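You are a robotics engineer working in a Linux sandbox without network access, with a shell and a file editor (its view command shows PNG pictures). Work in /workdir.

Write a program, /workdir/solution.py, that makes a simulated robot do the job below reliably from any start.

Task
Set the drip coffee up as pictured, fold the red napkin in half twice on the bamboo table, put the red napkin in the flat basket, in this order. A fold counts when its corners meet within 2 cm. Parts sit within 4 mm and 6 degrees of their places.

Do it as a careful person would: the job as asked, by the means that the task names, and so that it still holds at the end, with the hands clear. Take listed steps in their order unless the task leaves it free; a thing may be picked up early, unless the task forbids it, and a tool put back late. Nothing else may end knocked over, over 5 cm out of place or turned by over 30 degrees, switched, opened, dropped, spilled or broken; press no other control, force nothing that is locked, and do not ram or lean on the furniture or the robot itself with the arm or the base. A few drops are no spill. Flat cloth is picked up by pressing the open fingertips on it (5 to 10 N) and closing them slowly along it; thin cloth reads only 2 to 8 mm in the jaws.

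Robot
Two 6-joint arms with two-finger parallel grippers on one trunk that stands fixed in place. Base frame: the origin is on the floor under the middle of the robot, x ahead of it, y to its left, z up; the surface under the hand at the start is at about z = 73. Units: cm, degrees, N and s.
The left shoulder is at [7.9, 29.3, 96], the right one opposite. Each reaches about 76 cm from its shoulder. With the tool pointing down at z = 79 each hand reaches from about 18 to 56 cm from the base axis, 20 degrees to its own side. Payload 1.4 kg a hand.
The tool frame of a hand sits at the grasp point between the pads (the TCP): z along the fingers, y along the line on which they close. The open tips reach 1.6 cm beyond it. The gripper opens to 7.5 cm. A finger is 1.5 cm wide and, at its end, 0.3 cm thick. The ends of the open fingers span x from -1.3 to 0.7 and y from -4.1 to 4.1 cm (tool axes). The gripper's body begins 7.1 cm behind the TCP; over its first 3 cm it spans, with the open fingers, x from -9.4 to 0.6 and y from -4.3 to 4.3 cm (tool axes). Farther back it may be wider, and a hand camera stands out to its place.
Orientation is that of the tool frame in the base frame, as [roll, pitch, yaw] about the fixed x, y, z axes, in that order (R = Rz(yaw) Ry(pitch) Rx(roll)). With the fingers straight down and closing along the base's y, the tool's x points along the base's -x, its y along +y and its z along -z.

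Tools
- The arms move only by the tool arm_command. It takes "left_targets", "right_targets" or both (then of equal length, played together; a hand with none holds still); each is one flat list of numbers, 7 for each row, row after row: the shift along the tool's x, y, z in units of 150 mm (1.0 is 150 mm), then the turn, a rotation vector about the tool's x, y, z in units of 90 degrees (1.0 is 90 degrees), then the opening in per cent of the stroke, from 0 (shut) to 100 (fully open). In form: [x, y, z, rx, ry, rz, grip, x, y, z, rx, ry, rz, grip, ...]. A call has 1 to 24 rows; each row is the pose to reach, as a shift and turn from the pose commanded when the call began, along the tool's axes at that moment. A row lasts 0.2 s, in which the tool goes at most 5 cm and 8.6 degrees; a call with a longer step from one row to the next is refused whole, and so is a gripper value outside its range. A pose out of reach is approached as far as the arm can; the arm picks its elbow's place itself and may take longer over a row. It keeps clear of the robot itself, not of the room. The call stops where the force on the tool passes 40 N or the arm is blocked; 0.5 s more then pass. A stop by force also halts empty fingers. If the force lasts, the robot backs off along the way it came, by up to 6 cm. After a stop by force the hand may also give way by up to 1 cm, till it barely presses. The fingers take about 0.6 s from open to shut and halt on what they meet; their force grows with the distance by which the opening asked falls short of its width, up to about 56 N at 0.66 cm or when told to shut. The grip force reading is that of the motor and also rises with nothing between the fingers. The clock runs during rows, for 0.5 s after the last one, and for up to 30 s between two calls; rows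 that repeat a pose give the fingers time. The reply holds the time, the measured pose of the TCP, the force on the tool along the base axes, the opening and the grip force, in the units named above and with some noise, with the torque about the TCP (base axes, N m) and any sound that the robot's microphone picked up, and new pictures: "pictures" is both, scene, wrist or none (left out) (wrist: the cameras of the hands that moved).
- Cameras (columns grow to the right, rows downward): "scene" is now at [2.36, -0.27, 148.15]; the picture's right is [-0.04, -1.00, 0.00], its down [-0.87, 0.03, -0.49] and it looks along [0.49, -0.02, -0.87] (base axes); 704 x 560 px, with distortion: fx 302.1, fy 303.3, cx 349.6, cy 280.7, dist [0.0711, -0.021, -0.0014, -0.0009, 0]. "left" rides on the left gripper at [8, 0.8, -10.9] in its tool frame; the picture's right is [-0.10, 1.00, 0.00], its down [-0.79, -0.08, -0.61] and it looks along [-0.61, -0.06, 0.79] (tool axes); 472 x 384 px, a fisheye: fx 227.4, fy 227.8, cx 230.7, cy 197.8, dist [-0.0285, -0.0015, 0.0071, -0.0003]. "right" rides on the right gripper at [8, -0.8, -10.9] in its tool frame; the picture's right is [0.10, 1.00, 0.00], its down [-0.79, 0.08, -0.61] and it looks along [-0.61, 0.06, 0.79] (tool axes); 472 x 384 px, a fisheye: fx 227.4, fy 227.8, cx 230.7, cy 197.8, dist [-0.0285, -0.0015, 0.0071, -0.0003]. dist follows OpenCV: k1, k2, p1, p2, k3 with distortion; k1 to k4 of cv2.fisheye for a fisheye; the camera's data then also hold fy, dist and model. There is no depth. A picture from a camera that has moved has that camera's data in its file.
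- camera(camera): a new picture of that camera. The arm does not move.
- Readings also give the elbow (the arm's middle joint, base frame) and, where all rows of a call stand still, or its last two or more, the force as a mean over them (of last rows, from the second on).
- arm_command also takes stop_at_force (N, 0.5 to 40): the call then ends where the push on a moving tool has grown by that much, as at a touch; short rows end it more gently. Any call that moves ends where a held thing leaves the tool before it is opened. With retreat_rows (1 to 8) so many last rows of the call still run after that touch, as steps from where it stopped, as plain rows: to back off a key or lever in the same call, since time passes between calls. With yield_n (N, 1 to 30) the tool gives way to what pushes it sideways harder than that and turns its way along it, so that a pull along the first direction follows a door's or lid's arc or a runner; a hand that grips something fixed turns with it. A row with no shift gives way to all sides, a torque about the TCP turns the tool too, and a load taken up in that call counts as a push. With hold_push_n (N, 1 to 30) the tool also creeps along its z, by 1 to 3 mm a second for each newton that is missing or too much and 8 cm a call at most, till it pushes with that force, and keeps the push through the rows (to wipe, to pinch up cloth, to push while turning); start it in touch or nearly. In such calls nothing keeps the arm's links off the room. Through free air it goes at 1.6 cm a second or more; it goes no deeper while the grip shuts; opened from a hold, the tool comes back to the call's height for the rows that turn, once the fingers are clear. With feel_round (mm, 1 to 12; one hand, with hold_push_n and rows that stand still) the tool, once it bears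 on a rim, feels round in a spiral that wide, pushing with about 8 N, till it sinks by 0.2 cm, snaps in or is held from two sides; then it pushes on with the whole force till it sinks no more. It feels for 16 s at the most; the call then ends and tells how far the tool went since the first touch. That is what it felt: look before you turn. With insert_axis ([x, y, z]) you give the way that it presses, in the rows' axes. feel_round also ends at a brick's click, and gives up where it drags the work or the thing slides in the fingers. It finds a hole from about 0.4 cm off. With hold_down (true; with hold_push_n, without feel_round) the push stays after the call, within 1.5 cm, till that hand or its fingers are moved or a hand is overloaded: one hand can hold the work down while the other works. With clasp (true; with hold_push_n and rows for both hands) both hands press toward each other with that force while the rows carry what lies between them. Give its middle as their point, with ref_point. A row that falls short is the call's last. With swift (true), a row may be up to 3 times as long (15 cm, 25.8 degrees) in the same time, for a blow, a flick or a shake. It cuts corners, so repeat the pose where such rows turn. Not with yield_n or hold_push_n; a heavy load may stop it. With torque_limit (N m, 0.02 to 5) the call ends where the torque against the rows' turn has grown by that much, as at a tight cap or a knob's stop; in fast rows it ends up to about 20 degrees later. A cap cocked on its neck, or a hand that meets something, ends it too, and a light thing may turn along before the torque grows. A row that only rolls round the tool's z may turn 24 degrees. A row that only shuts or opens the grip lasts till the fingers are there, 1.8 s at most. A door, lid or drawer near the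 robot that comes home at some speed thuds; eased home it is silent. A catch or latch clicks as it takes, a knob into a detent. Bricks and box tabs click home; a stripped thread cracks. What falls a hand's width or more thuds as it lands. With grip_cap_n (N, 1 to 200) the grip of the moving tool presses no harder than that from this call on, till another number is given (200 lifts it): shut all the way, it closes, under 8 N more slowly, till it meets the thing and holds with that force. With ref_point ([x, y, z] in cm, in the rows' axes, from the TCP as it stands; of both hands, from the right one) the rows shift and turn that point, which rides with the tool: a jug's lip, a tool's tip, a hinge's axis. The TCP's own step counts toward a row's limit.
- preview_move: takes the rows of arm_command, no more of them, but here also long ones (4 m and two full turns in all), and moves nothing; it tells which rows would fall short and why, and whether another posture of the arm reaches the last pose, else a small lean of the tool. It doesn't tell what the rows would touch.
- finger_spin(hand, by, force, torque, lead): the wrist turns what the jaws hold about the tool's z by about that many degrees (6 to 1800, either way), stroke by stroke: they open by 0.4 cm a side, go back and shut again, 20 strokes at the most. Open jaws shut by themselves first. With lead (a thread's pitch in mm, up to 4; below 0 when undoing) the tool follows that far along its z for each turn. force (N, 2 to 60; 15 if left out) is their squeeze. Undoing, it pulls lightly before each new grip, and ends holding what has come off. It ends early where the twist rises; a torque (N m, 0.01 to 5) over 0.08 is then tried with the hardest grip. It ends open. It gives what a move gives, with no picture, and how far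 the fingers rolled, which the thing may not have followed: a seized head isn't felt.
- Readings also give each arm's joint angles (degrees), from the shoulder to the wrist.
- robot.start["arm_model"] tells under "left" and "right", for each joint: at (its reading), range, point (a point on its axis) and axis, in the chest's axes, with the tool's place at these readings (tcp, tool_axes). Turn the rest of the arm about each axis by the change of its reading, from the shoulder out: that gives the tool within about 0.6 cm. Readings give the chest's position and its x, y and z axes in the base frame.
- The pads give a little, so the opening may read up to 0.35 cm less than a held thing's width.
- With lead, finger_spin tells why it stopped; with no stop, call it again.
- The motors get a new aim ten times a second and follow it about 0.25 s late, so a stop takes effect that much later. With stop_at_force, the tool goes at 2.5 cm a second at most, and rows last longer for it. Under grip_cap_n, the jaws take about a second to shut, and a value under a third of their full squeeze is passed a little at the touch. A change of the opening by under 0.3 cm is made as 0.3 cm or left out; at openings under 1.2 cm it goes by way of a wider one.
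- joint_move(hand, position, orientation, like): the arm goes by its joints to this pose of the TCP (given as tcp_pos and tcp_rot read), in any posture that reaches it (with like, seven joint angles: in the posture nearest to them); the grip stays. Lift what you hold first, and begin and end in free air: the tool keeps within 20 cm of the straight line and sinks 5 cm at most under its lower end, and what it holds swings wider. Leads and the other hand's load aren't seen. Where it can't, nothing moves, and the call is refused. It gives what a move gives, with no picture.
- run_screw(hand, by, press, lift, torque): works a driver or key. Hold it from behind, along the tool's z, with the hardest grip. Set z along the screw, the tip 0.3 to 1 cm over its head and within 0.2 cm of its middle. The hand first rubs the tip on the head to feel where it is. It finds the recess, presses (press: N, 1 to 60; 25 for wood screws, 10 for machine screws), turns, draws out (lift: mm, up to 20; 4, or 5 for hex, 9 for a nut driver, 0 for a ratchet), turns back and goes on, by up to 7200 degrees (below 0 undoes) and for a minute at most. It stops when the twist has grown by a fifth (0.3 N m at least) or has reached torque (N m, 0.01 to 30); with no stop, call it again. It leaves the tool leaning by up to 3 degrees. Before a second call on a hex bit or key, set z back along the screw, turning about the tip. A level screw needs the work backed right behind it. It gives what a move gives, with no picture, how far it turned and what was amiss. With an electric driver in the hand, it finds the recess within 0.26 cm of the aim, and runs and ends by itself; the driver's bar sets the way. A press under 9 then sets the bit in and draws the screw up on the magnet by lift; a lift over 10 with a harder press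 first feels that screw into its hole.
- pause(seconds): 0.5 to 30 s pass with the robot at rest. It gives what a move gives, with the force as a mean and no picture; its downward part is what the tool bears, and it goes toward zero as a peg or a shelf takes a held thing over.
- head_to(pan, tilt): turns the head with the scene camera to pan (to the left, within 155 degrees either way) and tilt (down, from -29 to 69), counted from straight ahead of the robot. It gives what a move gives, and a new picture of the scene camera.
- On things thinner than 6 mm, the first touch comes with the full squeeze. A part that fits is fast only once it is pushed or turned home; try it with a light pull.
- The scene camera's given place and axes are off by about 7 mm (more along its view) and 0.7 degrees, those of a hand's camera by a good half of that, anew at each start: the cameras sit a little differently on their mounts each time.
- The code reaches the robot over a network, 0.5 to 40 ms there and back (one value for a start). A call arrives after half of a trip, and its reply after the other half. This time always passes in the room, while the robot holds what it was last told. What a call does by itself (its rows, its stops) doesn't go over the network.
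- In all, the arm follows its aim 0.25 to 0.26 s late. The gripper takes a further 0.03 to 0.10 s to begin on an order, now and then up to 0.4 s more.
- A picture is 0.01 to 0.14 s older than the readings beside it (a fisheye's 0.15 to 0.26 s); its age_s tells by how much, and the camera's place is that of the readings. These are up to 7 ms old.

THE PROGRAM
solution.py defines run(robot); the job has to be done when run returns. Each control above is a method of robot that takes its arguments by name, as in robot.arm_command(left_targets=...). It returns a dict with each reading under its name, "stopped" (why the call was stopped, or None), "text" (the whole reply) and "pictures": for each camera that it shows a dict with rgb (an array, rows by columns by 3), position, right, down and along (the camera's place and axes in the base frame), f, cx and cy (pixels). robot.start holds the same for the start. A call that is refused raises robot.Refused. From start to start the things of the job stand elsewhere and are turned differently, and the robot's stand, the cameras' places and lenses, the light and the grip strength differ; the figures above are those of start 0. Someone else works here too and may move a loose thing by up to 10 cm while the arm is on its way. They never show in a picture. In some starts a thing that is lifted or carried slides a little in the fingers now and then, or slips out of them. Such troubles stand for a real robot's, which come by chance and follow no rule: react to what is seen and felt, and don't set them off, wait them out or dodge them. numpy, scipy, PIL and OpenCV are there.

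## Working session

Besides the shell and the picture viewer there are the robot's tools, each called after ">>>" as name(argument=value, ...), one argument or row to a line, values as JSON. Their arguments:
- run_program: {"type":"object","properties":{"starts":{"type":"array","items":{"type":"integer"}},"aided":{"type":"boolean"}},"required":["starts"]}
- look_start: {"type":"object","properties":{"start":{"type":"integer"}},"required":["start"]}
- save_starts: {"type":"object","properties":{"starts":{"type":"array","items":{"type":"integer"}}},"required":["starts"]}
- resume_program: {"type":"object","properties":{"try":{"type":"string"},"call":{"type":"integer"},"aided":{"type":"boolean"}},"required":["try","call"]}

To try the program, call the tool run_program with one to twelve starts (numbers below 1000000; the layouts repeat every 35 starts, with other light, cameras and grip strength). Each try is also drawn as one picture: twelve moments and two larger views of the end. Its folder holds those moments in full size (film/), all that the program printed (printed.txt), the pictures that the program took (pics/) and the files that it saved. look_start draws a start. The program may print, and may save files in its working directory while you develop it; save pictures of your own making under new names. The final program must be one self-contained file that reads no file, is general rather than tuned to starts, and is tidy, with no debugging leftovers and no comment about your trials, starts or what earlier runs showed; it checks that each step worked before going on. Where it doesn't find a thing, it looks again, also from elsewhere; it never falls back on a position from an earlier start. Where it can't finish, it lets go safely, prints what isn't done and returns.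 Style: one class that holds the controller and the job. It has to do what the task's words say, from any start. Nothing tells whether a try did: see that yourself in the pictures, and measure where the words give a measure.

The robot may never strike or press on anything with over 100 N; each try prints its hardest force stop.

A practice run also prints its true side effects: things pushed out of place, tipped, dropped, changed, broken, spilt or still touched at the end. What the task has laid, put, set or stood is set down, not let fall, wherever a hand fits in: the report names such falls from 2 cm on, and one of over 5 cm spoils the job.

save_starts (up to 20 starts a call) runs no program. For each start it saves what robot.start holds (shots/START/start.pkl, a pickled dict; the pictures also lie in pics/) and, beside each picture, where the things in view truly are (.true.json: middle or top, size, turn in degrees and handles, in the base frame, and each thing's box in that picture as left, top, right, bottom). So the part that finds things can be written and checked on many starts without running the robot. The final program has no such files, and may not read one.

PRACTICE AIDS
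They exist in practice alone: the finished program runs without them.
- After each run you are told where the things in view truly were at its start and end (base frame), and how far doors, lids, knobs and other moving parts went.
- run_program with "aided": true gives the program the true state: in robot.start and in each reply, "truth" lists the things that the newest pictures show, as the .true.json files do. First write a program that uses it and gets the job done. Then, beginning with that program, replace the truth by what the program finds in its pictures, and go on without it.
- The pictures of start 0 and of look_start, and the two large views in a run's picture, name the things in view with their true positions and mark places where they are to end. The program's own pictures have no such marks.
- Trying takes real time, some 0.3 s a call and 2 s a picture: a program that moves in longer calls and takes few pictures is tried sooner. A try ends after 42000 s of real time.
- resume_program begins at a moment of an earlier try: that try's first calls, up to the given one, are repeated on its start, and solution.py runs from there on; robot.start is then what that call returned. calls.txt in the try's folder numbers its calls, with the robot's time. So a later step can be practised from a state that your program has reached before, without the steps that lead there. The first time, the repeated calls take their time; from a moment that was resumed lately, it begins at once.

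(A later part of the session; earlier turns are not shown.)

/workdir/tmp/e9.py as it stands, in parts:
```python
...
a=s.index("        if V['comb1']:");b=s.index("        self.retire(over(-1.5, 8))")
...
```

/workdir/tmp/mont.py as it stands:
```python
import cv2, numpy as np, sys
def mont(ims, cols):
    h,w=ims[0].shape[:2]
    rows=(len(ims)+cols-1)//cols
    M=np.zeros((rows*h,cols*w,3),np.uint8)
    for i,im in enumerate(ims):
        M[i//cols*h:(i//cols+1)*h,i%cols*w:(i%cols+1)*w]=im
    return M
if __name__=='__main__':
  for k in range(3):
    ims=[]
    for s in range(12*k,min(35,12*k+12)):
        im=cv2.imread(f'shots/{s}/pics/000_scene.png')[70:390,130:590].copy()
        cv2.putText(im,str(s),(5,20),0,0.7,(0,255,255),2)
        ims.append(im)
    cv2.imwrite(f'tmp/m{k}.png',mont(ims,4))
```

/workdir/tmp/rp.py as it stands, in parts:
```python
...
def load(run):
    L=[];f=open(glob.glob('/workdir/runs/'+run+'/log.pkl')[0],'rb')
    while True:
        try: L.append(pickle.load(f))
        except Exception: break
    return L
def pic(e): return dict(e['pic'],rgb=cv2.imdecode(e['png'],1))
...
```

```bash
cd /workdir && cat tmp/sm.py && cd tmp && python3 sm.py 033; grep -h '>>' ../runs/033_*/out.txt
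```

```text
# sm.py RUN [tags]: per start, offsets (along, out, z) in the packet's own frame: 0-3, 1-2, 2-3
from rp import *
for d in sorted(glob.glob('/workdir/runs/'+sys.argv[1]+'*')):
    L=load(d.split('/')[-1]);o=open(d+'/out.txt').read();k=d.split('start')[-1];print(k,o.split('\n')[0][:90],o.split('\n')[-4][14:70] if 'Traceback' in o else '')
    S={}
    for e in L:
        t=e['state']['truth'].get('red napkin');w=e['where'].split('>')
        if not t or t['lies_open']>.9: continue
        if 'survey' in w and 'recover' not in w: S.setdefault({'sec':'F1','sto':'F2','sur':'END'}.get(w[0][:3],w[0][:3]),e)
        elif w[0].startswith('second') and w[-1].startswith('open') and e['cam']=='left': S.setdefault('opn',e)
        elif w[0].startswith('second') and 'smooth' in w and w[-1]=='rise' and e['cam']=='left': S.setdefault('smo',e)
        elif w[0]=='stow' and w[-1]=='rise': S['pin']=e
    for tag,e in S.items():
        if len(sys.argv)>2 and tag not in sys.argv[2:]: continue
        t=e['state']['truth']['red napkin'];C=np.array(t['own_corners']);f=lambda v:'%4.1f,%4.1f,%4.1f'%tuple(v@R)
        a=heading(C[3]-C[2]) if tag=='F1' else heading((C[3]+C[0])/2-t['centre'])-45;R=turn(2,a)[:3,:3]
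        print('   %-3s#%d a%3.0f 0-3 %s | 1-2 %s'%(tag,e['i'],a,f(C[0]-C[3]),f(C[1]-C[2])),'' if tag=='F1' else '| 2-3 %s MAX %.1f xy %.1f'%(f(C[2]-C[3]),norm(C[:,None]-C,axis=2).max(),norm(C[:,None,:2]-C[:,:2],axis=2).max()))
595 {} 
   F1 #153 a  9 0-3  0.6,-1.2, 0.9 | 1-2  1.2,-0.5, 0.3 
   opn#178 a 25 0-3  0.1, 1.4, 0.1 | 1-2 -0.1,-0.6, 0.9 | 2-3 -2.5, 0.3, 2.9 MAX 4.9 xy 3.2
   smo#183 a 27 0-3  0.1, 1.7, 0.0 | 1-2  0.5, 3.0,-0.1 | 2-3  1.4,-1.0, 0.2 MAX 3.0 xy 3.0
   swi#187 a 22 0-3  0.1, 1.6, 0.0 | 1-2  0.6, 2.8,-0.1 | 2-3  1.2,-1.1, 0.2 MAX 2.9 xy 2.9
   F2 #194 a-93 0-3  0.1, 1.6, 0.0 | 1-2  0.6, 2.8,-0.2 | 2-3  1.3,-1.1, 0.3 MAX 3.0 xy 3.0
   pin#200 a-78 0-3  0.8, 2.2, 0.3 | 1-2  1.0, 1.0,-3.3 | 2-3  0.4, 0.3, 3.3 MAX 3.6 xy 2.3
   END#206 a-95 0-3  0.6, 1.6,-0.1 | 1-2 -0.3, 2.2,-1.5 | 2-3  2.5,-0.8, 2.1 MAX 3.7 xy 3.0
596 {'low1': 3} 
   F1 #140 a  8 0-3 -0.6, 0.4, 0.1 | 1-2  0.8, 0.3, 0.0 
   opn#165 a 12 0-3 -0.4, 0.1, 0.0 | 1-2 -0.8,-1.4, 1.5 | 2-3 -3.4, 0.3, 1.9 MAX 5.5 xy 4.3
   smo#170 a 13 0-3 -0.4,-0.2, 0.1 | 1-2  3.1,-0.4, 0.9 | 2-3 -3.3, 1.2, 0.0 MAX 3.5 xy 3.5
   swi#177 a 18 0-3 -0.5,-0.2, 0.1 | 1-2  2.1, 0.1, 0.7 | 2-3 -2.7, 1.2, 0.1 MAX 2.9 xy 2.9
   F2 #184 a-68 0-3 -0.5,-0.1, 0.1 | 1-2  1.0, 1.6, 0.6 | 2-3 -1.5,-1.0, 0.4 MAX 1.9 xy 1.8
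   pin#190 a-55 0-3 -0.3,-0.0, 0.1 | 1-2  0.2,-0.2, 1.4 | 2-3 -2.2,-0.0, 0.6 MAX 2.8 xy 2.2
   END#196 a-25 0-3 11.0,-17.7, 0.4 | 1-2  0.3,-0.9, 0.9 | 2-3  9.5,-17.7, 1.5 MAX 21.2 xy 21.0
597 {'force5': 3} 
   F1 #127 a 12 0-3  0.6,-1.4, 0.7 | 1-2  1.7, 1.0, 0.1 
   opn#152 a 19 0-3  0.5,-0.1, 0.0 | 1-2  0.3,-0.2, 0.1 | 2-3 -1.6, 0.4, 2.8 MAX 3.6 xy 2.2
   smo#157 a 21 0-3  0.5,-0.1, 0.0 | 1-2  0.3, 0.3,-0.1 | 2-3 -0.7, 0.9, 0.1 MAX 1.6 xy 1.6
   swi#164 a 31 0-3  0.4,-0.0, 0.0 | 1-2  0.3, 0.3,-0.1 | 2-3 -0.7, 0.9, 0.1 MAX 1.5 xy 1.5
   F2 #171 a-88 0-3  0.4,-0.0, 0.0 | 1-2  0.1, 0.3,-0.1 | 2-3 -0.6, 0.9, 0.1 MAX 1.5 xy 1.5
   pin#177 a-71 0-3  0.1, 0.4, 0.1 | 1-2  0.3,-0.3,-0.8 | 2-3  0.7, 1.5, 1.4 MAX 2.2 xy 1.7
   END#183 a-105 0-3  0.2, 0.1,-0.1 | 1-2  0.2,-0.0,-0.2 | 2-3 -0.0, 1.3, 0.7 MAX 1.5 xy 1.3
598 {'low1': 3, 'swivel': 0, 'inset3': 7.6} 
   F1 #186 a 14 0-3  0.1, 0.4, 0.2 | 1-2  1.2,-0.3, 0.2 
   opn#211 a 17 0-3  0.0, 1.5, 0.0 | 1-2  8.7, 6.5, 3.2 | 2-3 -11.0,-6.5, 1.1 MAX 13.7 xy 13.6
   smo#216 a 21 0-3 -0.0, 1.6, 0.0 | 1-2 12.2, 8.3,-1.0 | 2-3 -11.2,-6.5, 1.1 MAX 14.8 xy 14.7
   F2 #223 a 21 0-3  0.1, 1.7, 0.0 | 1-2 11.0,10.1,-0.7 | 2-3 -9.9,-8.3, 0.8 MAX 14.9 xy 14.9
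   pin#229 a 20 0-3  0.1, 1.8, 0.0 | 1-2 10.5,10.9,-1.2 | 2-3 -9.5,-9.0, 1.3 MAX 15.2 xy 15.1
   END#235 a -1 0-3  1.0, 1.5, 0.1 | 1-2 11.8, 8.3,-0.9 | 2-3 -9.3,-7.5, 0.9 MAX 14.5 xy 14.5
602 {} 
   F1 #168 a 18 0-3  0.2,-2.0, 0.2 | 1-2  1.4, 0.1, 0.5 
   opn#193 a 17 0-3  0.4,-1.1, 0.1 | 1-2  1.1, 2.2,-1.0 | 2-3 -5.9,-1.7, 2.2 MAX 6.7 xy 6.4
   smo#198 a 20 0-3  0.4,-1.0, 0.0 | 1-2  9.5, 4.6,-0.6 | 2-3 -7.3,-4.2, 0.8 MAX 10.6 xy 10.5
   swi#205 a 23 0-3  0.4,-0.9, 0.0 | 1-2 -0.0, 2.3,-1.3 | 2-3  2.1,-1.4, 1.3 MAX 2.9 xy 2.5
   F2 #212 a-40 0-3  0.3,-0.9, 0.0 | 1-2  0.0, 2.6,-0.7 | 2-3  1.9,-1.7, 0.8 MAX 2.7 xy 2.6
   pin#218 a-36 0-3  0.4,-0.9, 0.0 | 1-2  0.1, 3.1, 0.1 | 2-3  2.1,-2.6, 0.2 MAX 3.3 xy 3.3
   END#224 a -3 0-3  1.0,-1.6, 0.0 | 1-2 -0.1, 3.3, 0.0 | 2-3  2.3,-3.2, 0.3 MAX 3.9 xy 3.9
604 {'low1': 3, 'inset3': 2.5} 
   F1 #130 a  9 0-3  1.1,-1.8, 0.2 | 1-2  2.7, 0.5, 0.1 
   opn#155 a  9 0-3  1.8,-1.0, 0.1 | 1-2 -0.7, 1.2,-0.5 | 2-3 -2.6,-0.9, 3.4 MAX 5.9 xy 5.2
   smo#160 a 13 0-3  1.7,-0.4, 0.0 | 1-2 -1.5, 2.2, 0.1 | 2-3 -0.9, 0.1, 0.4 MAX 4.8 xy 4.8
   swi#167 a 14 0-3  1.6,-0.4, 0.0 | 1-2 -2.1, 1.8,-0.2 | 2-3 -0.2, 0.5, 0.7 MAX 4.8 xy 4.8
   F2 #174 a-56 0-3  1.7,-0.4, 0.0 | 1-2 -2.1, 2.8,-0.1 | 2-3 -0.1,-0.5, 0.7 MAX 4.7 xy 4.7
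   END#185 a-16 0-3 10.0,-21.7, 0.4 | 1-2  1.2, 1.4,-0.2 | 2-3 10.0,-21.5, 2.7 MAX 23.9 xy 23.9
605 {'swivel': 0, 'inset3': 3.5} 
   F1 #142 a  9 0-3  0.5,-0.4, 0.7 | 1-2  1.4,-0.3, 0.3 
   opn#167 a 11 0-3  0.7, 0.6, 0.0 | 1-2  0.9, 0.3,-0.6 | 2-3 -3.4,-0.6, 3.3 MAX 5.4 xy 4.2
   smo#172 a 12 0-3  0.7, 0.8, 0.0 | 1-2 -0.5, 0.5, 0.5 | 2-3  0.2, 0.3, 0.8 MAX 1.7 xy 1.0
   F2 #179 a 19 0-3  0.6, 0.9, 0.0 | 1-2 -0.5, 0.5, 0.5 | 2-3  0.0, 0.3, 0.8 MAX 1.7 xy 1.1
   END#189 a -1 0-3  1.2, 0.5, 0.0 | 1-2 -0.4, 0.7, 0.9 | 2-3  0.5,-0.8, 0.7 MAX 2.0 xy 1.5
607 {'low1': 3, 'force5': 8, 'inset3': 5} 
   F1 #138 a 10 0-3  0.0, 0.6, 0.4 | 1-2  0.8, 0.6, 0.0 
   opn#163 a 21 0-3  0.5, 1.4, 0.3 | 1-2 -0.3, 3.3, 2.5 | 2-3 -4.7,-3.3, 0.4 MAX 7.0 xy 7.0
   smo#168 a 23 0-3  0.5, 1.5, 0.0 | 1-2  5.1, 3.5, 1.3 | 2-3 -3.5,-3.2, 0.6 MAX 6.3 xy 6.2
   swi#175 a 23 0-3  0.5, 1.5, 0.0 | 1-2  5.0, 3.4, 1.4 | 2-3 -3.6,-3.1, 0.6 MAX 6.3 xy 6.2
   F2 #182 a-46 0-3  0.6, 1.4, 0.0 | 1-2  3.4, 5.1, 1.7 | 2-3 -1.7,-7.0, 0.2 MAX 8.6 xy 8.6
   pin#188 a-49 0-3  0.4, 0.8, 0.4 | 1-2  0.8, 4.5,-2.1 | 2-3 -1.2,-6.8, 3.9 MAX 8.5 xy 7.7
   END#194 a-49 0-3 19.0,-9.3, 0.4 | 1-2  4.2, 0.2,-0.5 | 2-3 13.0,-12.3, 2.1 MAX 21.1 xy 21.1
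>> the tumbler slipped out of the fingers
>> the tumbler slipped out of the fingers
>> the pot does not go into its place
>> the pot does not go into its place
```

```bash
cd /workdir; for k in 595 597 605; do grep -E "COFFEE DONE|^END" runs/033_start$k/out.txt; grep -E "^#" runs/033_start$k/out.txt | awk '{split($4,a,">"); if (a[1]!=p) print $1,$2,$3,$4; p=a[1]}' | grep -E "first_fold>survey|second_fold>survey|swivel>survey|stow>survey| survey>park" | tail -5; done; ls runs | tail -30 | tr '\n' ' '
```

```text
COFFEE DONE at call 152
END 278 37.469382386
#1 t4 w11 survey>park>travel
#186 t461 w2239 second_fold>survey>park>travel
#246 t587 w3248 swivel>survey>park>travel
#258 t622 w3424 stow>survey>park>travel
#277 t669 w3847 survey>park>travel
COFFEE DONE at call 133
END 264 34.586614046
#1 t4 w13 survey>park>travel
#167 t384 w1612 second_fold>survey>park>travel
#229 t515 w2770 swivel>survey>park>travel
#243 t553 w3031 stow>survey>park>travel
#263 t601 w3376 survey>park>travel
COFFEE DONE at call 144
END 261 33.55262232
#1 t4 w11 survey>park>travel
#179 t408 w1850 second_fold>survey>park>travel
#236 t530 w2913 stow>survey>park>travel
#260 t584 w3358 survey>park>travel
030_start464 030_start467 030_start471 030_start478 031_start496 031_start499 031_start502 031_start506 031_start513 031_start523 031_start531 031_start537 032_start560 032_start561 032_start563 032_start566 032_start569 032_start572 032_start579 032_start581 032_start586 032_start594 033_start595 033_start596 033_start597 033_start598 033_start602 033_start604 033_start605 033_start607 
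```

```bash
cd /workdir
cd tmp; cat ov2.py tr.py pp.py | head -70; grep -E "^#|^@" ../runs/033_start598/out.txt | awk '/second_fold/{f=1} f' | grep -vE "survey" | head -75 | cut -c1-170
```

```text
# ov2.py cols scale run:obs,obs ... 
from rp import *
ims=[];sc=float(sys.argv[2])
for spec in sys.argv[3:]:
  run,obs=spec.split(':');L=load(run.replace('_','_start'))
  for a in obs.split(','):
    e=L[int(a)];p=pic(e);im=p['rgb'][...,::-1]
    if e['cam']=='scene':
        u=project(p,carry(invert(camera_pose(p)),e['state']['truth']['red napkin']['centre']))
        im=cv2.resize(cv2.getRectSubPix(np.ascontiguousarray(im),(140,90),tuple(u)),(280,180),interpolation=cv2.INTER_CUBIC)
    else: im=im[50:266,68:404][::-1,::-1];im=cv2.resize(im,(280,180),interpolation=cv2.INTER_AREA) if sc<=1 else im
    im=cv2.resize(im,(int(280*sc),int(180*sc)),interpolation=cv2.INTER_CUBIC);cv2.putText(im,run[4:]+':'+a+e['cam'][0],(3,14),0,.5,(0,0,0),2);ims.append(im)
cv2.imwrite('/workdir/tmp/a.png',mont(ims,int(sys.argv[1])))
# tr.py run a b : true corners per picture
from rp import *
for run in sys.argv[3:]:
    L=load(run.replace('_','_start'));last=None;print(run)
    for e in L[int(sys.argv[1]):int(sys.argv[2])+1]:
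        t=e['state']['truth'].get('red napkin')
        if e['n']==last: continue
        last=e['n'];C=np.array(t['own_corners'])-[0,0,73];j=job(e)
        print(' ',e['i'],e['where'].split('>')[-1][:5],*('%d:%.1f,%.1f,%.1f'%(i,*c) for i,c in enumerate(C)),'L %.1f,%.1f,%.1f'%tuple(carry(j.tool('left'),TIPS)-[0,0,73]),'R %.1f,%.1f,%.1f'%tuple(carry(j.tool('right'),TIPS)-[0,0,73]))
# pp.py step cam runs.. : zoomed pictures of a pinch (last approach, pressed, closed, risen)
from rp import *
ims=[]
for run in sys.argv[3:]:
    L=[e for e in load(run.replace('_','_start')) if e['where'].startswith(sys.argv[1]) and 'pinch' in e['where'] and e['cam'][0]==sys.argv[2]][-4:]
    for e in L:
        im=pic(e)['rgb'][...,::-1][95:235,130:340][::-1,::-1];im=cv2.resize(im,(330,220),interpolation=cv2.INTER_CUBIC)
        cv2.putText(im,'%s:%d g%.2f'%(run[4:],e['i'],e['state']['reading'][e['cam']+'_finger_gap']),(3,14),0,.5,(0,0,0),2);ims.append(im)
cv2.imwrite('/workdir/tmp/a.png',mont(ims,4))
#247 t580 w2673 second_fold>pinch>travel l 26 [34.86  9.16 83.87] lag [ 0.15 -0.05  0.22] F [-0.3, 0.1, 0.4] gap 5.03 0.0 
#248 t582 w2678 second_fold>pinch l 7 [34.49  7.67 79.53] lag [ 0.04 -0.06  0.22] F [0.0, 0.5, 0.2] gap 5.03 0.1 
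#249 t584 w2685 second_fold>pinch l 6 [34.49  6.99 76.44] lag [ 0.06 -0.1   0.13] F [-0.4, -0.5, 0.4] gap 5.03 0.1 
#250 t585 w2689 second_fold>pinch>nudge l 1 [34.29  7.25 76.05] lag [ 0.05 -0.05  0.17] F [0.0, 0.3, 0.6] gap 5.03 0.1 
#251 t588 w2710 second_fold>pinch>press l 10 [34.22  7.12 74.59] lag [0. 0. 0.] F [-0.7, 2.0, 7.6] gap 5.03 0.4 
@ level l -1.05 F8>1.2
#252 t589 w2725 second_fold>pinch>press l 5 [34.25  7.12 74.5 ] lag [0. 0. 0.] F [-1.6, 1.4, 8.4] gap 5.03 0.2 
@ level l -0.55 F8>1.2
#253 t591 w2740 second_fold>pinch>press l 5 [34.41  7.02 74.47] lag [0. 0. 0.] F [-4.3, 2.2, 8.7] gap 5.01 0.1 
@ level l 1.06 F9>-0.7
#254 t592 w2754 second_fold>pinch>press l 5 [34.42  7.   74.49] lag [0. 0. 0.] F [-1.0, 0.7, 10.3] gap 5.03 0.1 
@ level l -0.23 F10>0.0
#255 t593 w2762 second_fold>pinch>pressed>pressed l 1 [34.41  7.   74.48] lag [0. 0. 0.] F [-0.6, 1.2, 10.3] gap 5.01 0.1 
@ pressed l obs 190 miss [-0.03  0.04] z -0.13 roll 1.1 [ 0. 13.  0.]
#256 t597 w2802 second_fold>pinch l 17 [36.72  6.68 74.56] lag [0. 0. 0.] F [-2.4, 0.3, 7.6] gap 0.15 57.7 
#257 t599 w2820 second_fold>pinch>rise l 6 [36.31  7.17 75.65] lag [-0.42  0.47 -1.87] F [-0.3, -0.4, -0.1] gap 0.15 57.7 
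#259 t602 w2848 second_fold l 9 [36.35  7.98 75.55] lag [ 0.11  0.02 -0.05] F [-0.4, 0.4, 0.6] gap 0.15 57.6 
#261 t609 w2908 second_fold>pinch>travel r 29 [38.12 -6.39 83.93] lag [0.2  0.01 0.33] F [-1.3, 0.4, 0.4] gap 4.98 0.1 
#262 t611 w2925 second_fold>pinch r 7 [37.03 -5.28 79.52] lag [ 0.17 -0.02  0.26] F [-1.0, 1.0, 0.8] gap 4.98 0.2 
#263 t613 w2942 second_fold>pinch r 6 [36.7  -4.23 76.46] lag [ 0.12 -0.03  0.2 ] F [0.4, -1.1, 0.5] gap 4.98 0.0 
#264 t614 w2951 second_fold>pinch>nudge r 1 [36.55 -3.91 75.96] lag [0.08 0.06 0.18] F [-0.3, -0.5, -0.7] gap 4.98 0.1 
#265 t616 w2972 second_fold>pinch>press r 10 [36.56 -3.38 74.79] lag [0. 0. 0.] F [-1.4, -2.2, 6.7] gap 4.98 0.4 
@ level r -0.84 F7>1.2
#266 t618 w2988 second_fold>pinch>press r 5 [36.58 -3.36 74.72] lag [0. 0. 0.] F [-0.8, -2.9, 7.8] gap 4.98 0.1 
@ level r -0.99 F8>1.2
#267 t619 w3006 second_fold>pinch>press r 5 [36.72 -3.16 74.67] lag [0. 0. 0.] F [-1.9, -3.8, 8.2] gap 4.97 0.1 
@ level r 0.30 F8>-0.0
#268 t620 w3016 second_fold>pinch>pressed>pressed r 1 [36.73 -3.17 74.68] lag [0. 0. 0.] F [-1.1, -2.3, 7.9] gap 4.97 0.1 
@ pressed r obs 196 miss [0.01 0.12] z 0.10 roll 1.0 [ 0. 19.  0.]
#269 t624 w3066 second_fold>pinch r 17 [38.98 -1.49 74.68] lag [0. 0. 0.] F [-2.5, -1.0, 7.4] gap 0.55 36.9 
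#270 t626 w3090 second_fold>pinch>rise r 6 [38.27 -2.07 75.28] lag [-0.72 -0.56 -2.44] F [0.8, 0.7, -0.9] gap 0.5 34.6 
#273 t634 w3172 second_fold>lead l 28 [32.9   7.   85.11] lag [-0.2  -0.1  -0.03] F [-0.6, 0.2, -0.3] gap 0.15 58.1 
#273 t634 w3172 second_fold>lead r 28 [36.22 -4.37 85.57] lag [-0.08  0.07  0.1 ] F [-1.0, -1.6, -0.4] gap 0.5 34.7 
#274 t636 w3197 second_fold>lead l 9 [38.85  8.01 82.65] lag [-0.18 -0.01  0.08] F [-0.2, -0.4, -0.3] gap 0.15 57.8 
#274 t636 w3197 second_fold>lead r 9 [42.57 -3.61 82.55] lag [-0.07  0.07  0.09] F [0.1, -0.5, 0.6] gap 0.5 34.9 
#275 t639 w3220 second_fold>lead l 8 [42.24  8.97 79.15] lag [-0.2  -0.03  0.07] F [-1.2, 0.8, -0.2] gap 0.15 57.7 
#275 t639 w3220 second_fold>lead r 8 [45.89 -2.81 79.16] lag [0.04 0.1  0.2 ] F [-0.7, 0.5, 1.5] gap 0.5 34.6 
#276 t640 w3241 second_fold>lead l 6 [44.18  9.6  76.99] lag [-0.18 -0.01  0.11] F [0.4, 0.9, -0.3] gap 0.15 57.8 
#276 t640 w3241 second_fold>lead r 6 [47.73 -2.28 77.01] lag [0.01 0.09 0.15] F [-1.2, -0.3, -0.8] gap 0.5 35.0 
#277 t642 w3254 second_fold>lead r 3 [47.81 -2.26 76.2 ] lag [0.1  0.12 0.34] F [1.0, 0.4, 1.1] gap 0.52 35.4 
#278 t643 w3262 second_fold>align>nudge r 1 [47.69 -2.23 75.91] lag [0.06 0.22 0.39] F [-4.2, -0.9, 0.6] gap 0.52 35.3 
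#279 t644 w3277 second_fold>open_toward r 5 [48.09 -2.25 75.67] lag [0.02 0.1  0.14] F [-2.5, -2.1, 1.0] gap 3.01 0.0 
#280 t646 w3296 second_fold>retire>lead r 7 [48.17 -2.38 81.23] lag [-0.01 -0.07 -0.28] F [1.5, 0.2, 0.7] gap 3.01 0.0 
#281 t648 w3314 second_fold>retire>lead r 8 [ 43.99 -14.4   89.3 ] lag [ 0.03  0.14 -0.31] F [1.4, 0.9, -0.4] gap 3.01 0.0 
#282 t651 w3337 second_fold>lead l 9 [44.5   9.17 76.16] lag [-0.05 -0.03  0.15] F [-1.5, 0.5, 0.2] gap 0.15 58.0 
#283 t652 w3351 second_fold>open_toward l 5 [45.02  9.13 76.09] lag [ 0.09 -0.06  0.09] F [1.5, -0.6, -0.6] gap 3.04 0.0 
#284 t654 w3365 second_fold>lead l 7 [44.78  9.26 80.34] lag [-0.12  0.01 -0.22] F [1.1, -1.0, -0.7] gap 3.04 0.1 
#285 t656 w3368 second_fold>smooth l 4 [42.11 10.07 80.36] lag [ 0.01  0.02 -0.26] F [0.4, -0.6, 0.2] gap 0.0 40.1 
#286 t658 w3373 second_fold>smooth l 7 [42.26  9.67 77.14] lag [ 0.14 -0.06  0.29] F [-0.1, 0.2, 0.6] gap 0.0 40.0 
#287 t659 w3375 second_fold>smooth>align>nudge l 1 [41.99  9.79 76.68] lag [0.03 0.01 0.15] F [0.6, -0.2, -0.1] gap 0.0 40.2 
#288 t661 w3386 second_fold>smooth>stroke l 10 [42.18  9.54 74.3 ] lag [0. 0. 0.] F [-1.0, 0.6, 3.5] gap 0.0 40.3 
#289 t665 w3417 second_fold>smooth>stroke l 17 [44.93  9.78 74.35] lag [0. 0. 0.] F [-2.7, 0.5, 6.1] gap 6.4 0.9 
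#290 t667 w3428 second_fold>smooth>stroke>rise l 7 [44.8  10.03 76.33] lag [-0.14  0.24 -1.98] F [0.9, -0.3, -1.3] gap 6.4 0.0 
#292 t670 w3434 second_fold>retire>lead l 7 [44.67  9.31 81.21] lag [-0.22  0.11 -0.39] F [-0.1, -1.0, -0.6] gap 6.4 0.1 
#293 t672 w3438 second_fold>retire>lead l 8 [42.02 22.05 89.51] lag [ 0.11 -0.09 -0.12] F [1.8, -0.8, 0.7] gap 6.4 0.1 
#294 t674 w3441 second_fold>lead r 8 [46.34 -2.44 82.81] lag [ 0.18 -0.07  0.19] F [-1.2, -0.7, -0.3] gap 3.01 0.1 
#295 t676 w3444 second_fold>smooth r 4 [45.69 -3.67 80.43] lag [-0.08 -0.03 -0.16] F [1.6, 1.2, 1.0] gap 0.0 0.1 
#296 t678 w3449 second_fold>smooth r 7 [45.88 -3.35 77.19] lag [0.14 0.03 0.37] F [0.1, 0.0, -0.7] gap 0.0 0.1 
#297 t679 w3452 second_fold>smooth>align>nudge r 1 [45.68 -3.37 76.66] lag [ 0.08 -0.01  0.21] F [0.8, -0.2, -1.2] gap 0.0 0.0 
#298 t681 w3471 second_fold>smooth>stroke r 10 [45.92 -3.06 74.78] lag [0. 0. 0.] F [-0.2, 0.2, 4.2] gap 0.0 0.8 
#299 t685 w3522 second_fold>smooth>stroke r 17 [48.72 -1.95 74.99] lag [0. 0. 0.] F [-0.9, -0.4, 4.6] gap 6.36 0.4 
#300 t687 w3539 second_fold>smooth>stroke>rise r 7 [48.6  -2.16 76.92] lag [-0.11 -0.21 -2.06] F [0.2, 0.2, 0.1] gap 6.36 0.1 
#302 t690 w3547 second_fold>retire>lead r 7 [47.89 -1.67 81.59] lag [-0.11  0.07 -0.03] F [-1.2, 0.0, -0.8] gap 6.36 0.0 
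#303 t692 w3552 second_fold>retire>lead r 8 [ 44.01 -14.55  89.43] lag [-0.01  0.16 -0.18] F [2.7, 1.2, 1.0] gap 6.36 0.1 
#307 t703 w3577 stow>pinch>travel r 1 [ 22.15 -40.94  99.94] lag [ 0.05  0.03 -0.  ] F [-0.2, 0.4, 0.4] gap 6.36 0.0 
#309 t709 w3593 stow>pinch>travel r 26 [44.51 -3.35 83.95] lag [0.12 0.03 0.38] F [0.8, 0.1, 0.3] gap 6.36 0.0 
#310 t711 w3599 stow>pinch r 6 [45.08 -2.9  80.51] lag [-0.04 -0.11  0.26] F [-1.2, -1.2, -0.3] gap 6.36 0.0 
#311 t713 w3604 stow>pinch r 6 [45.76 -2.51 77.53] lag [-0.1   0.    0.22] F [-0.5, -0.3, 0.4] gap 6.36 0.0 
#312 t714 w3606 stow>pinch>nudge r 1 [46.21 -2.19 76.97] lag [-0.04  0.18  0.17] F [-2.0, -2.0, 0.2] gap 6.36 0.0 
#313 t714 w3608 stow>pinch>nudge r 1 [46.14 -2.48 76.84] lag [0.01 0.06 0.02] F [0.3, 0.6, 0.1] gap 6.36 0.0 
#314 t717 w3629 stow>pinch>press r 10 [46.43 -2.23 74.81] lag [0. 0. 0.] F [-2.7, -1.6, 3.8] gap 6.36 0.1 
@ level r -0.72 F4>1.2
#315 t719 w3648 stow>pinch>press r 5 [46.51 -2.22 74.71] lag [0. 0. 0.] F [-3.4, -2.3, 6.3] gap 6.36 0.1 
@ level r -0.55 F6>1.2
#316 t720 w3664 stow>pinch>press r 5 [46.49 -2.16 74.59] lag [0. 0. 0.] F [-3.2, -3.7, 6.8] gap 6.36 0.1 
```

```bash
cd /workdir/tmp; cat > f2.py <<'EOF'
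# f2.py cam tags runs : pictures of fold 2 by tag
from rp import *
cam=sys.argv[1];ims=[]
for run in sys.argv[3:]:
    L=[e for e in load(run.replace('_','_start')) if e['where'].startswith(sys.argv[2].split(':')[0]) and e['cam'][0]==cam]
    for i in sys.argv[2].split(':')[1].split(','):
        e=L[int(i)];im=pic(e)['rgb'][...,::-1][60:260,85:385][::-1,::-1].copy()
        cv2.putText(im,'%s:%d %s'%(run[4:],e['i'],e['where'].split('>')[-1][:6]),(3,14),0,.5,(0,0,0),2);ims.append(im)
cv2.imwrite('/workdir/tmp/a.png',mont(ims,len(sys.argv[2].split(','))))
EOF
python3 f2.py l second:3,4,6,9,10,11 033_595 033_596 033_598 033_602 033_604 033_607 033_597
```

```text
(no output)
```

View /workdir/tmp/a.png

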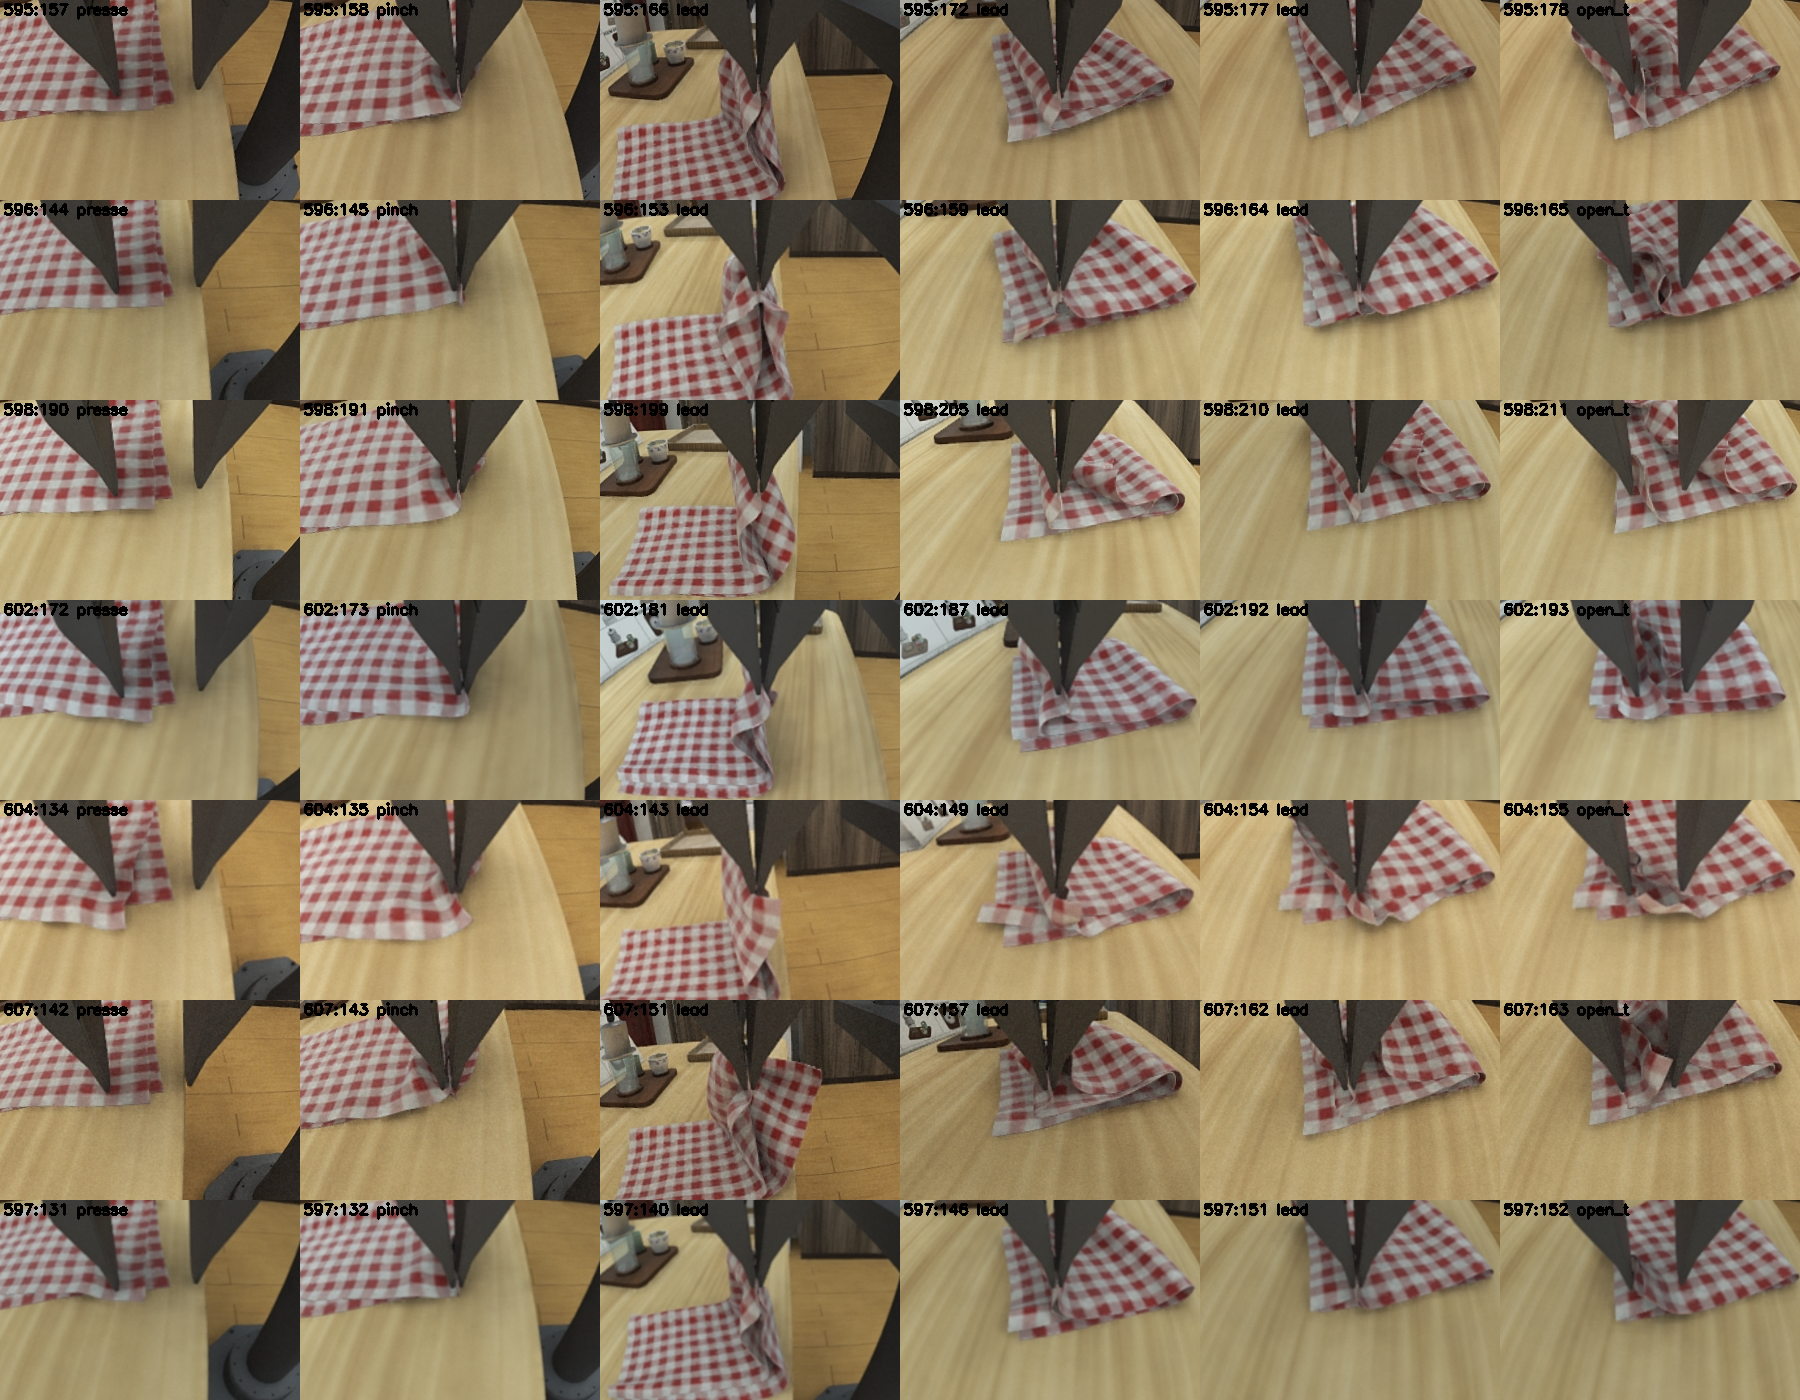

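```bash
cd /workdir/tmp; python3 f2.py l second:12,13,14,15,16,17 033_595 033_596 033_602 033_604 033_597 033_605; for d in ../runs/03[123]_start*; do echo -n "${d:8:3}_${d:17} "; grep -E "second_fold>pinch>rise" $d/out.txt | sed -E 's/.*rise (.) .*gap ([0-9.]+) .*/\1 \2/' | tr '\n' ' '; echo; done | paste - - - -
```

```text
031_496 	031_499 	031_502 	031_506 
031_513 	031_523 	031_531 	031_537 
032_560 	032_561 l 0.93 r 0.25 	032_563 l 0.22 r 0.9 	032_566 l 0.22 r 0.87 
032_569 l 0.2 r 0.0 	032_572 	032_579 l 0.21 r 0.92 	032_581 l 0.16 r 1.17 
032_586 	032_594 l 0.22 r 0.26 	033_595 l 0.17 r 1.04 	033_596 l 0.2 r 0.18 
033_597 l 0.2 r 0.2 	033_598 l 0.15 r 0.5 	033_602 l 0.2 r 0.25 	033_604 l 0.16 r 0.97 
033_605 l 0.2 r 0.99 	033_607 l 0.16 r 0.2 		
```

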